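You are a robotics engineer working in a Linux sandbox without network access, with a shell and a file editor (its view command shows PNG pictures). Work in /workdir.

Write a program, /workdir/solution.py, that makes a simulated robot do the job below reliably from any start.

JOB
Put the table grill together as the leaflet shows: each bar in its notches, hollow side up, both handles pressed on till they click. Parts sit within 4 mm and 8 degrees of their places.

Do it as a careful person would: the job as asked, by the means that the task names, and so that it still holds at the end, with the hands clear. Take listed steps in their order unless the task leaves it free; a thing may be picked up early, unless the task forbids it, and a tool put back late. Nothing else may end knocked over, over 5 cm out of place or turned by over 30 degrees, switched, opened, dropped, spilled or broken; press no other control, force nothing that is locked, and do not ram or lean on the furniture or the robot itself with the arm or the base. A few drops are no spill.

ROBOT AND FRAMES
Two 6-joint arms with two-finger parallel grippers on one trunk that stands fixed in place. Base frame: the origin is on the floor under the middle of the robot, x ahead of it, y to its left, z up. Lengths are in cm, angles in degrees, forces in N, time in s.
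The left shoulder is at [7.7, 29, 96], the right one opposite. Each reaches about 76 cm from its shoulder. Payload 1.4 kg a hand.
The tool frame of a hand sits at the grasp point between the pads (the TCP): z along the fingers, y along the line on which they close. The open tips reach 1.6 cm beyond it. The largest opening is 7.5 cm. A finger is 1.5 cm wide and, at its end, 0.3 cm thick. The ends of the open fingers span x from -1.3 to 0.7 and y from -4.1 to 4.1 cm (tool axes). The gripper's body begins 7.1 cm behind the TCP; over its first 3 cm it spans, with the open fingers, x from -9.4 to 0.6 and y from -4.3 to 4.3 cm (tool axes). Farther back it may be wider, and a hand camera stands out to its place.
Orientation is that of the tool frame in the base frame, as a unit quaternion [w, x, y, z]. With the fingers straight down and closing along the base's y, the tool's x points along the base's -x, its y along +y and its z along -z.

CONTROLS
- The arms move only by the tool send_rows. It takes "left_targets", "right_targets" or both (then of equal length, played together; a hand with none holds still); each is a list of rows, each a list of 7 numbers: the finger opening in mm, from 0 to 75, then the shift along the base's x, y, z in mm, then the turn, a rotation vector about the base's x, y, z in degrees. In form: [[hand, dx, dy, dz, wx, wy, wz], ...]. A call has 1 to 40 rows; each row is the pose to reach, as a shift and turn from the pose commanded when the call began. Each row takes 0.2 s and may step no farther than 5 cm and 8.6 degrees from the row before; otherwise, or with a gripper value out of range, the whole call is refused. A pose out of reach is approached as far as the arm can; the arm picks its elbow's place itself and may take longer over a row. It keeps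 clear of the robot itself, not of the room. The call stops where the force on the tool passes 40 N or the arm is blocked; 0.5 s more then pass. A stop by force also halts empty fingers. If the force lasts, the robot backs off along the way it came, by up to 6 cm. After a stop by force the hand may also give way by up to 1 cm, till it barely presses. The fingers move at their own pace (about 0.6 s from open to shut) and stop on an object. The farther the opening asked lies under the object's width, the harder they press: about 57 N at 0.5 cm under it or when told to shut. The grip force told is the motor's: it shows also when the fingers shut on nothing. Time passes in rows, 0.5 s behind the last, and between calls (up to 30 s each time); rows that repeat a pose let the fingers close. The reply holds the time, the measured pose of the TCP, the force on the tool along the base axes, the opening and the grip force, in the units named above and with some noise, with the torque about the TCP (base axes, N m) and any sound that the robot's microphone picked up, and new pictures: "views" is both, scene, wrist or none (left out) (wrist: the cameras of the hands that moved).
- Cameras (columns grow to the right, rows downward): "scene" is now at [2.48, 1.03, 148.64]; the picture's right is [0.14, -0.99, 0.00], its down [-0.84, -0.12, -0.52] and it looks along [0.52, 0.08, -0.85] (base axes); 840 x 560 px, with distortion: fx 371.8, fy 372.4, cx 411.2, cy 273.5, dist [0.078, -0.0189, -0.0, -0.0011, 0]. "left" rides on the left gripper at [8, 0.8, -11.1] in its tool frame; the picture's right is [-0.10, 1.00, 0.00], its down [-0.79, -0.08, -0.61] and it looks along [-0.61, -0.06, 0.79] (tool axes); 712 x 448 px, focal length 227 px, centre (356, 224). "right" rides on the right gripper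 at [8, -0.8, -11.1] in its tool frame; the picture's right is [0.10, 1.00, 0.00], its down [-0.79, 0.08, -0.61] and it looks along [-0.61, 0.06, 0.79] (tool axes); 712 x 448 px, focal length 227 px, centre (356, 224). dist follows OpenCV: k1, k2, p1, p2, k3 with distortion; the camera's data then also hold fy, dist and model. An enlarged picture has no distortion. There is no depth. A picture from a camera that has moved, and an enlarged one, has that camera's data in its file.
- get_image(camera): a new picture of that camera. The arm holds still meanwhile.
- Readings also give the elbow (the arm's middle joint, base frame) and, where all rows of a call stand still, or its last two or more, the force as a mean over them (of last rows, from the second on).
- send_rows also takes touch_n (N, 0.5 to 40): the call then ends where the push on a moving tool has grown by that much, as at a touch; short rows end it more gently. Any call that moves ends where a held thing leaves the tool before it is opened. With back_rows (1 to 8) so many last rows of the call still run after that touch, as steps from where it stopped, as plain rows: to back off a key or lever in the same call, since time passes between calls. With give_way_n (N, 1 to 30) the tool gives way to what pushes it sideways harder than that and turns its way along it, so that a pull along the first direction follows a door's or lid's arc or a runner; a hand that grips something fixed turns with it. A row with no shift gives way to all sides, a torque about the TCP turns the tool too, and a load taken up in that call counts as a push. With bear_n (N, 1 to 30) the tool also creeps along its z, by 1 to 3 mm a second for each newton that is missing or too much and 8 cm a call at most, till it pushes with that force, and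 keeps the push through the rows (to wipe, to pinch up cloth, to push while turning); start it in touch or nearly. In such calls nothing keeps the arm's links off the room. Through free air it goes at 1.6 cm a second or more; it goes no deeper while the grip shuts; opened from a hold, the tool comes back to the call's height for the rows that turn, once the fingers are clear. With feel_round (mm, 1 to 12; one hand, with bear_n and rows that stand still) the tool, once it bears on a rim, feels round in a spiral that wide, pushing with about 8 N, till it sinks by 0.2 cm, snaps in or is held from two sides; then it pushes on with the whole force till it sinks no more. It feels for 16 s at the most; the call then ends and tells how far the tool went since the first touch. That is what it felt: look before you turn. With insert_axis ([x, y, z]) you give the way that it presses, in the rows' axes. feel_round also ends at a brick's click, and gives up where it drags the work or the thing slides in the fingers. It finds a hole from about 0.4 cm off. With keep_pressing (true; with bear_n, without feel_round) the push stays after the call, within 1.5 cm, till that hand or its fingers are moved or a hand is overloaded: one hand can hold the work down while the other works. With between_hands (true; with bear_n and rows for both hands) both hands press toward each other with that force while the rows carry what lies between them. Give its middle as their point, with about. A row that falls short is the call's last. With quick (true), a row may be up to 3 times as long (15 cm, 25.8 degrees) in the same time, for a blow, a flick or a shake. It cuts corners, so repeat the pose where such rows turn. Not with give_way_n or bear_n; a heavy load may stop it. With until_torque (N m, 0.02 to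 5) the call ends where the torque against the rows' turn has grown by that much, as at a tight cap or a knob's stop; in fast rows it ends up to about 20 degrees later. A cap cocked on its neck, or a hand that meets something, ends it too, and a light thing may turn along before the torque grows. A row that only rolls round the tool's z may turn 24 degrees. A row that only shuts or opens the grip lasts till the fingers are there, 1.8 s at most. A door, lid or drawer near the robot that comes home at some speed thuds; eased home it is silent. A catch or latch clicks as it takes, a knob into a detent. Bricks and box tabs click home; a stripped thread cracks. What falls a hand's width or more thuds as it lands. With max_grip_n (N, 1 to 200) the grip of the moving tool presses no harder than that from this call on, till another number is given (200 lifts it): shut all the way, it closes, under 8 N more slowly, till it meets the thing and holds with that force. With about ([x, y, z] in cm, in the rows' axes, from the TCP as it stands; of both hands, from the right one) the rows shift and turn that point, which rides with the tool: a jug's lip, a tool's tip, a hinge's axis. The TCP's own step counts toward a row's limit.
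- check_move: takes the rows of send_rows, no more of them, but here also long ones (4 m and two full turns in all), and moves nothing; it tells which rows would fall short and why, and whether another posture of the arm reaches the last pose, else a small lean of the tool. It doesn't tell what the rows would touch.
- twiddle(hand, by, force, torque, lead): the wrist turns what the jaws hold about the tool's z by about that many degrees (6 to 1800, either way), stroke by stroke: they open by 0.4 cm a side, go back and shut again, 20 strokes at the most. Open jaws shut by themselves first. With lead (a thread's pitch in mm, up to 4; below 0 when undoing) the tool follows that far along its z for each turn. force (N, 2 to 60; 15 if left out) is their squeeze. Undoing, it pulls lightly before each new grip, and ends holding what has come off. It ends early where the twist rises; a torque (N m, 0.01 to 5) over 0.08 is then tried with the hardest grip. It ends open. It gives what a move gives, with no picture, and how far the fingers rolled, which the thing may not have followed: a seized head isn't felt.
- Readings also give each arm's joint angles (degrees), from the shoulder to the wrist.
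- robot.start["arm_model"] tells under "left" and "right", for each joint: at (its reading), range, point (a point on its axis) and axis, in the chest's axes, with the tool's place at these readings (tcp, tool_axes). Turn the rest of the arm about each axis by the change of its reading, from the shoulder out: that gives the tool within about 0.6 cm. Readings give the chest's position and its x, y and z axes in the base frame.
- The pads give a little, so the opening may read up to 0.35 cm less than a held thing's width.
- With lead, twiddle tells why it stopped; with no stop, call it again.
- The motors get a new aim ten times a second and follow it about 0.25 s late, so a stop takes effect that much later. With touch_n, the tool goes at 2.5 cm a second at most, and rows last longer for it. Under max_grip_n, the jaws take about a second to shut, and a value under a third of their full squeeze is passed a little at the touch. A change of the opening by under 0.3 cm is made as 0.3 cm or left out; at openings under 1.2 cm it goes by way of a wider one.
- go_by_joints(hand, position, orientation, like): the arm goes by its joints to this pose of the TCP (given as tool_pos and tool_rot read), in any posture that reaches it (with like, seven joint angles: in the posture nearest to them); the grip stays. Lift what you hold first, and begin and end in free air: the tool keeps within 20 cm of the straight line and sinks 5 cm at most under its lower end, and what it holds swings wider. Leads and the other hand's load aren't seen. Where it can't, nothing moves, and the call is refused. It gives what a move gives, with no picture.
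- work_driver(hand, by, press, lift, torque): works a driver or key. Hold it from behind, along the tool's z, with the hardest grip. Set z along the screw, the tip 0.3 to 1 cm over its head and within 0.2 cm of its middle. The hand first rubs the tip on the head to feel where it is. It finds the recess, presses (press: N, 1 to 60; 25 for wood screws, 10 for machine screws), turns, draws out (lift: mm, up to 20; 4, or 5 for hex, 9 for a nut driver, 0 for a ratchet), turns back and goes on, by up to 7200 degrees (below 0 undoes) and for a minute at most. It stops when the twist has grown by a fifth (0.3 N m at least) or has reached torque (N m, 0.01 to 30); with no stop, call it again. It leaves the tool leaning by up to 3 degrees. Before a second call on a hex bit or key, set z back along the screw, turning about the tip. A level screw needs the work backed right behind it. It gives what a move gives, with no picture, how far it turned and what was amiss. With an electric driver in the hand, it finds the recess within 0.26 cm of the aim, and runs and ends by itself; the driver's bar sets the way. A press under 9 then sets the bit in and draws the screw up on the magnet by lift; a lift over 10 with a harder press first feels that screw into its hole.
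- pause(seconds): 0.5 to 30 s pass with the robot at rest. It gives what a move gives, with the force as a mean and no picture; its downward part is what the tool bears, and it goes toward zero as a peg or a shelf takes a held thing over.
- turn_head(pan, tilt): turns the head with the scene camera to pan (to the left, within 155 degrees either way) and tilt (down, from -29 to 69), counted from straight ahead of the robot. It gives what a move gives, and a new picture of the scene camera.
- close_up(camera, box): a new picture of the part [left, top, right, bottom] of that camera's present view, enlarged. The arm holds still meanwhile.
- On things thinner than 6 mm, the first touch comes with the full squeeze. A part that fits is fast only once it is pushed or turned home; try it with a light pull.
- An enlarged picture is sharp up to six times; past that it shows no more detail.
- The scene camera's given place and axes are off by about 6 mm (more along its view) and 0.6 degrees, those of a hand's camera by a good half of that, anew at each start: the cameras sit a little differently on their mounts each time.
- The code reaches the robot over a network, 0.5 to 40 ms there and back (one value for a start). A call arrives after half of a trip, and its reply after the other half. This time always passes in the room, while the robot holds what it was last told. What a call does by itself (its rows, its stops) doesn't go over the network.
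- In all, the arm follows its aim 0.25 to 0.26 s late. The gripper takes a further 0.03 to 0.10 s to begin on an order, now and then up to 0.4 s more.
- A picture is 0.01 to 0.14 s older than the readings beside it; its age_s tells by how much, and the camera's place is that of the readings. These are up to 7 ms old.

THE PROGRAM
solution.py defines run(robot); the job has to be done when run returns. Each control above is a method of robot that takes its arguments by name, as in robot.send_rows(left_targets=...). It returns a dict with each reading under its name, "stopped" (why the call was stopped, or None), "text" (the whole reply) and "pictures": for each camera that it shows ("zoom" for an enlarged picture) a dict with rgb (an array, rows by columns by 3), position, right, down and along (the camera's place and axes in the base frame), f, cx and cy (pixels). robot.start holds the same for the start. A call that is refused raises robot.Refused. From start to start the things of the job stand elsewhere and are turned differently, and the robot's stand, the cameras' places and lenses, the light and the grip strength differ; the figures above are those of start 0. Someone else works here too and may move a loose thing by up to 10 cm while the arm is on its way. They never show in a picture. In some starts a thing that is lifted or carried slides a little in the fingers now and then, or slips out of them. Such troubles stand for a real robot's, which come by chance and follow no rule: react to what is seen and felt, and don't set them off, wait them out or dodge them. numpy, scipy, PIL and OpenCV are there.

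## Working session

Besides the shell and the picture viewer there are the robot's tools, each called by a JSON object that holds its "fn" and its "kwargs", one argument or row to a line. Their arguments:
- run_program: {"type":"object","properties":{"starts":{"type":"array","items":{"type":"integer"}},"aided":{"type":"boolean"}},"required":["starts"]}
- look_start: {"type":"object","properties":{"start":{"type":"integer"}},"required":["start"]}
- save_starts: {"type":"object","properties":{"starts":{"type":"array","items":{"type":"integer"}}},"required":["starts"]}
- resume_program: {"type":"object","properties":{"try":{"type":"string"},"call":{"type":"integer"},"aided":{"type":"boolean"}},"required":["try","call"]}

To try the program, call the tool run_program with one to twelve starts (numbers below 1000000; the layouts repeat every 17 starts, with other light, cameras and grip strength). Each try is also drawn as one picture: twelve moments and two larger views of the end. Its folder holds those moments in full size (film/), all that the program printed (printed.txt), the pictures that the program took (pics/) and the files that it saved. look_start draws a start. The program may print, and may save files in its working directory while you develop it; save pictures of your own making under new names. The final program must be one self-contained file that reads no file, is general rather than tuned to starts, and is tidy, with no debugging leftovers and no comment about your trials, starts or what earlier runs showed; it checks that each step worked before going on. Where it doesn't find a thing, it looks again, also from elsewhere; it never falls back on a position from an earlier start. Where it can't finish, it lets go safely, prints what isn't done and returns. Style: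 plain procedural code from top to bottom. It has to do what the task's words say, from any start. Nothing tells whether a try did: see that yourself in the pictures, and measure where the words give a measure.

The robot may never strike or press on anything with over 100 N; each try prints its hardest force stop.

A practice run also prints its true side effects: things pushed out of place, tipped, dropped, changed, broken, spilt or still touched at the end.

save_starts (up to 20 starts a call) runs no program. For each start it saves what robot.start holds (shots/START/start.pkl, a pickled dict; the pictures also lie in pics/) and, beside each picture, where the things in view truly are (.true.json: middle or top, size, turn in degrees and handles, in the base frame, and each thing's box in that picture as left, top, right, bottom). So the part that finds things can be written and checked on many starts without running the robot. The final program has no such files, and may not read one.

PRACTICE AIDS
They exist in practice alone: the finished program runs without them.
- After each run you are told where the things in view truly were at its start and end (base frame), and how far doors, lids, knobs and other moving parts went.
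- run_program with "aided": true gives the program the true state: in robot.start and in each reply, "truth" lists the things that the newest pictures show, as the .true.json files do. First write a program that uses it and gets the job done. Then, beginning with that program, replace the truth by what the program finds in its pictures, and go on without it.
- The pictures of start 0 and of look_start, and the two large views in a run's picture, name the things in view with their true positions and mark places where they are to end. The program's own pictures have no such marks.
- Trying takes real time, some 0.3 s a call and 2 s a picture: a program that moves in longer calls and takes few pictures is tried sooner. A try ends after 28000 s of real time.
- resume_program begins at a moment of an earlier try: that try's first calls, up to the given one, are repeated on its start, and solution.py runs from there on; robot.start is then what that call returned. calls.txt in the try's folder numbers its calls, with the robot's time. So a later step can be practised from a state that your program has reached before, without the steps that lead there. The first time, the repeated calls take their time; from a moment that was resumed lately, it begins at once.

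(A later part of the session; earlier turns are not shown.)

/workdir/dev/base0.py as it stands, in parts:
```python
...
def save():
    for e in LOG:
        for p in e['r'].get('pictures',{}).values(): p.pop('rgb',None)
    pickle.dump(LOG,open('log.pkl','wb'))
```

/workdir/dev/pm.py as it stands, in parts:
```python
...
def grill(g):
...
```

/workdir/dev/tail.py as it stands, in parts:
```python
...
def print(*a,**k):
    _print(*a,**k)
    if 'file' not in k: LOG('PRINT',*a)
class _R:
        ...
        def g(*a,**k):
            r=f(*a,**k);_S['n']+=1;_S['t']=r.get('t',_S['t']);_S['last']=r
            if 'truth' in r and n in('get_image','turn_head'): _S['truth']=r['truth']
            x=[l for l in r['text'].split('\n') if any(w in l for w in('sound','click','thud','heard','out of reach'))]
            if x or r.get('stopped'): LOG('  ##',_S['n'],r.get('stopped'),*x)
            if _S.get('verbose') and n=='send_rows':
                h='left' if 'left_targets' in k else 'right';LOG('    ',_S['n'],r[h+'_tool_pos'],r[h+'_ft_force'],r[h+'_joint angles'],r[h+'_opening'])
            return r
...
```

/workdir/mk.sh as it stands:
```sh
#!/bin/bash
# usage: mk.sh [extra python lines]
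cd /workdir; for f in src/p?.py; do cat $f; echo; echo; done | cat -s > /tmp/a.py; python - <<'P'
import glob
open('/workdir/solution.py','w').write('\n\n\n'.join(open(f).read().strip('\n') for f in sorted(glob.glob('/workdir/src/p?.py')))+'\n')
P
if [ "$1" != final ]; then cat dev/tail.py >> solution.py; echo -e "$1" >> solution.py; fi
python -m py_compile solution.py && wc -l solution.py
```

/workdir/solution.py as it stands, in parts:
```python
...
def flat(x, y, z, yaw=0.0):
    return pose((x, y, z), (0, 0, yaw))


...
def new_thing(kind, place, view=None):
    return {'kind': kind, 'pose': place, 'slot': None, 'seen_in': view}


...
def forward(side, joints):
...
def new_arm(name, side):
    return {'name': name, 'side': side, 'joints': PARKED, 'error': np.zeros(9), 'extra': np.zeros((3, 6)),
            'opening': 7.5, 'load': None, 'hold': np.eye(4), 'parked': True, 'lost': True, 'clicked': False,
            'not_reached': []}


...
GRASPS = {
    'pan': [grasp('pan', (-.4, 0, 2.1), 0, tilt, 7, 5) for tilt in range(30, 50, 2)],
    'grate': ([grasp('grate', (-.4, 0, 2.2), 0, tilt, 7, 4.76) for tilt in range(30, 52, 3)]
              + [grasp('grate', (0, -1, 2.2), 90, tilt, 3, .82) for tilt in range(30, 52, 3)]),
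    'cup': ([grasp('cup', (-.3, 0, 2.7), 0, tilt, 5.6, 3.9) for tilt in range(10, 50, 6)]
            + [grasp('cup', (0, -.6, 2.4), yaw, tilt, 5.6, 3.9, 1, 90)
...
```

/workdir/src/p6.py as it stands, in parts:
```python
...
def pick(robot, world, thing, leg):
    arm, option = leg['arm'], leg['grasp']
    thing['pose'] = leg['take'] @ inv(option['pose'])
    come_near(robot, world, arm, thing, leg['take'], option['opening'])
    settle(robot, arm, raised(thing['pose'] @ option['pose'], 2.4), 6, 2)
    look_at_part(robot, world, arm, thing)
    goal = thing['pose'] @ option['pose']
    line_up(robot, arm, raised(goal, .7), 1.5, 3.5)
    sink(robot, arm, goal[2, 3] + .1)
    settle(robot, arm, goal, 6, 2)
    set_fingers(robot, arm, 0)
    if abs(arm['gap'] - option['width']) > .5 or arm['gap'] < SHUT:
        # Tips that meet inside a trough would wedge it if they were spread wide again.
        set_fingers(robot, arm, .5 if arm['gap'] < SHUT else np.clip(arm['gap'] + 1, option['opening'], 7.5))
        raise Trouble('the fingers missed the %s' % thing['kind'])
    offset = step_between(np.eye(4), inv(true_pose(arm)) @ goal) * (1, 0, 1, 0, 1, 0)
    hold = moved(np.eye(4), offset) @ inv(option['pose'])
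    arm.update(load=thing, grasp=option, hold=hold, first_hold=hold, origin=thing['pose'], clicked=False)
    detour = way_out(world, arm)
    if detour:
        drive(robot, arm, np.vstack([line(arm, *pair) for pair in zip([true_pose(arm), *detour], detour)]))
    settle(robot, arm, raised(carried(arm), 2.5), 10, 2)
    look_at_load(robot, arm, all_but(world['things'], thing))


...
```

```bash
cd /workdir; python - <<'E'
p='src/p6.py'
s=open(p).read()
old="np.clip(arm['gap'] + 1, option['opening'], 7.5)"
assert s.count(old)==1
open(p,'w').write(s.replace(old,"min(max(arm['gap'] + 1, option['opening']), 7.5)"))
E
./mk.sh final; cp solution.py final_060.py; diff final_058.py solution.py; awk 'length>120' solution.py | wc -l; grep -n "open(\|imwrite\|pickle\|truth" solution.py
python - <<'E'
import numpy as np, solution as S
for f in ('come_near','settle','look_at_part','line_up','sink'): setattr(S,f,lambda *a,**k:None)
class R:
    def __init__(s,stop): s.stop=stop; s.asked=[]
    def send_rows(s,views,left_targets):
        o=left_targets[-1][0]; s.asked.append(o); assert type(o) is float and 0<=o<=75
        return {'left_joint angles':np.insert(S.PARKED,2,0),'left_tool_pos':S.forward(1,S.PARKED)[:3,3],
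                'left_opening':max(o/10,s.stop),'stopped':None,'text':''}
for kind,stop in (('gutter',0.),('gutter',1.4),('bar',0.),('bar',.3),('pan',6.9),('cup',3.)):
    arm=S.new_arm('left',1); arm['command']=S.PARKED; g=S.GRASPS[kind][0]; r=R(stop)
    th=S.new_thing(kind,S.flat(40,10,S.TABLE))
    try: S.pick(r,{},th,{'arm':arm,'grasp':g,'take':th['pose']@g['pose']})
    except S.Trouble as t: print(kind,'shut to',stop,'-> openings asked (mm)',r.asked,'|',t)
E
python - <<'E'
import numpy as np
# grill(x,y,turn); pan; grate; cup; gutter; six bars; two handles
D={127:[(55.2,10.4,-89),(57.6,10.5),(57.6,10.4),(47.3,10.3),(48.4,10.3),(57.5,12.2),(57.4,15.8),(57.3,19.4),(57.6,8.6),(57.7,5.0),(57.6,1.4),(57.9,-3.9),(57.4,24.7)],
128:[(55.1,5,-90),(57.6,5),(57.4,5),(47.2,5.1),(48.2,5),(57.3,6.8),(57.3,10.4),(57.4,14),(57.4,3.2),(57.3,-.4),(57.3,-4),(57.5,19.3),(57.5,-9.3)],
129:[(59.6,-3.5,-91),(62,-3.5),(62,-3.6),(51.7,-3.4),(52.7,-3.3),(62,5.4),(61.9,-1.8),(62,1.8),(61.8,-5.4),(61.6,-12.6),(61.7,-9),(62.4,10.7),(61.7,-17.9)],
130:[(60.1,5,-90),(62.4,5),(62.4,5),(52.1,5),(53.4,5),(62.3,6.8),(62.4,10.4),(62.3,14),(62.3,3.2),(62.3,-.4),(62.3,-4),(62.5,19.3),(62.5,-9.3)],
131:[(56.4,4.8,-94),(58.9,4.7),(58.9,4.8),(48.5,5.4),(49.6,5.3),(58.8,6.5),(59,10.1),(59.2,13.6),(58.2,-4.3),(58.5,2.9),(58.5,-.7),(59.7,18.9),(57.9,-9.6)],
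132:[(60,0,-90),(62.5,0),(62.5,0),(52.2,-.1),(53.2,-.2),(62.4,1.8),(62.4,5.4),(62.3,9),(62.3,-1.8),(62.3,-5.4),(62.3,-9),(62.5,-14.3),(62.5,14.3)],
133:[(59.5,14.4,-90),(61.9,14.4),(61.8,14.4),(51.6,14.3),(52.7,14.4),(61.7,23.4),(61.8,16.2),(61.8,19.8),(61.8,12.6),(61.8,9),(62.1,5.4),(61.9,28.7),(62.1,.1)],
134:[(56.9,4.4,-90),(59.3,4.5),(59.4,4.4),(49,4.4),(49.9,4.5),(59.2,6.2),(59.1,9.8),(59.1,13.4),(59.1,2.6),(59.2,-1),(59.2,-4.6),(59.3,18.7),(59.4,-9.9)],
135:[(54.9,9.3,-89),(57.3,9.4),(57.4,9.5),(47,9.3),(47.9,9.2),(57.2,11.2),(57,14.8),(56.9,18.4),(57.2,7.6),(57.3,4),(57.3,.4),(57.1,23.7),(57.6,-4.9)]}
for k,v in D.items():
    a=np.radians(v[0][2]+90); R=np.array([[np.cos(a),np.sin(a)],[-np.sin(a),np.cos(a)]])
    P=(np.array(v[1:])-v[0][:2])@R.T
    P[4:10]=sorted(P[4:10].tolist(),key=lambda p:p[1]); P[10:]=sorted(P[10:].tolist(),key=lambda p:p[1])
    G=[(2.45,0),(2.45,0),(-7.85,0),(-6.9,0)]+[(2.45,y) for y in(-9,-5.4,-1.8,1.8,5.4,9)]+[(2.45,-14.33),(2.45,14.33)]
    print(k,'worst offset mm',round(10*np.linalg.norm(P-G,axis=1).max(),1))
from PIL import Image
im=Image.new('RGB',(1500,1050))
for i,k in enumerate(D):
    im.paste(Image.open(f'runs/058_start{k}/film.png').convert('RGB').crop((150,650,490,888)).resize((500,350),Image.LANCZOS),(i%3*500,i//3*350))
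im.save('ends058.png')
E
```

```text
1641 solution.py
1389c1389,1390
<         set_fingers(robot, arm, option['opening'])
---
>         # Tips that meet inside a trough would wedge it if they were spread wide again.
>         set_fingers(robot, arm, .5 if arm['gap'] < SHUT else min(max(arm['gap'] + 1, option['opening']), 7.5))
0
gutter shut to 0.0 -> openings asked (mm) [0.0, 5.0] | the fingers missed the gutter
gutter shut to 1.4 -> openings asked (mm) [0.0, 24.0] | the fingers missed the gutter
bar shut to 0.0 -> openings asked (mm) [0.0, 5.0] | the fingers missed the bar
bar shut to 0.3 -> openings asked (mm) [0.0, 34.0] | the fingers missed the bar
pan shut to 6.9 -> openings asked (mm) [0.0, 75.0] | the fingers missed the pan
cup shut to 3.0 -> openings asked (mm) [0.0, 56.0] | the fingers missed the cup
127 worst offset mm 2.1
128 worst offset mm 2.5
129 worst offset mm 3.0
130 worst offset mm 2.5
131 worst offset mm 2.7
132 worst offset mm 2.2
133 worst offset mm 2.5
134 worst offset mm 2.5
135 worst offset mm 3.0
```

View /workdir/ends058.png

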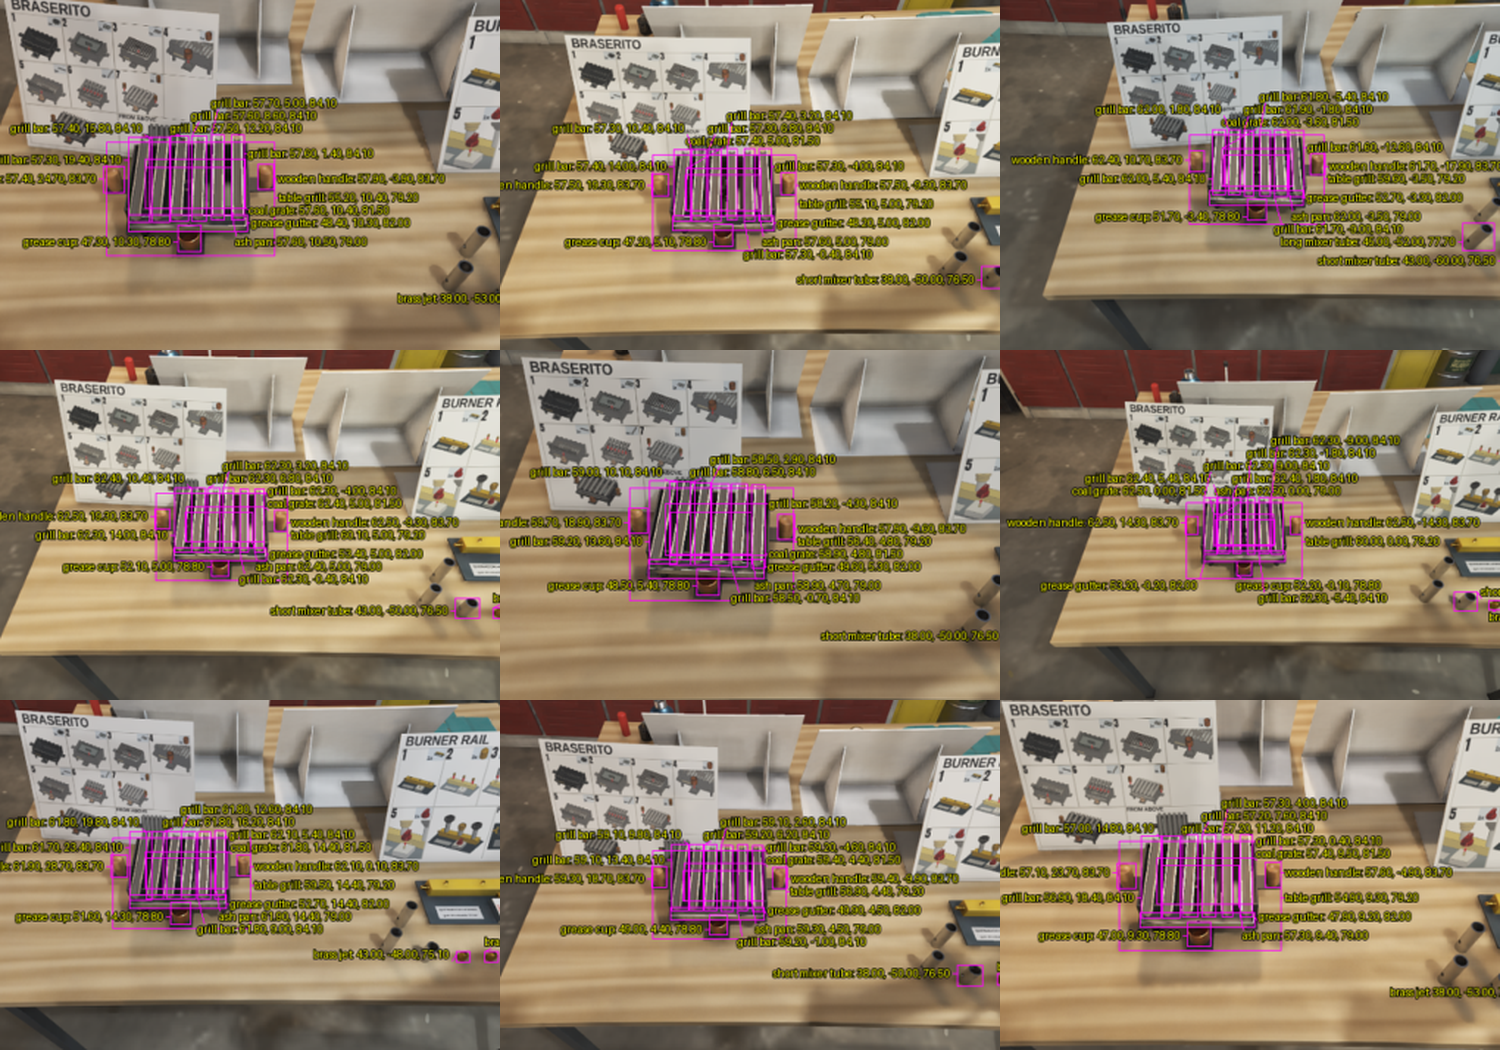

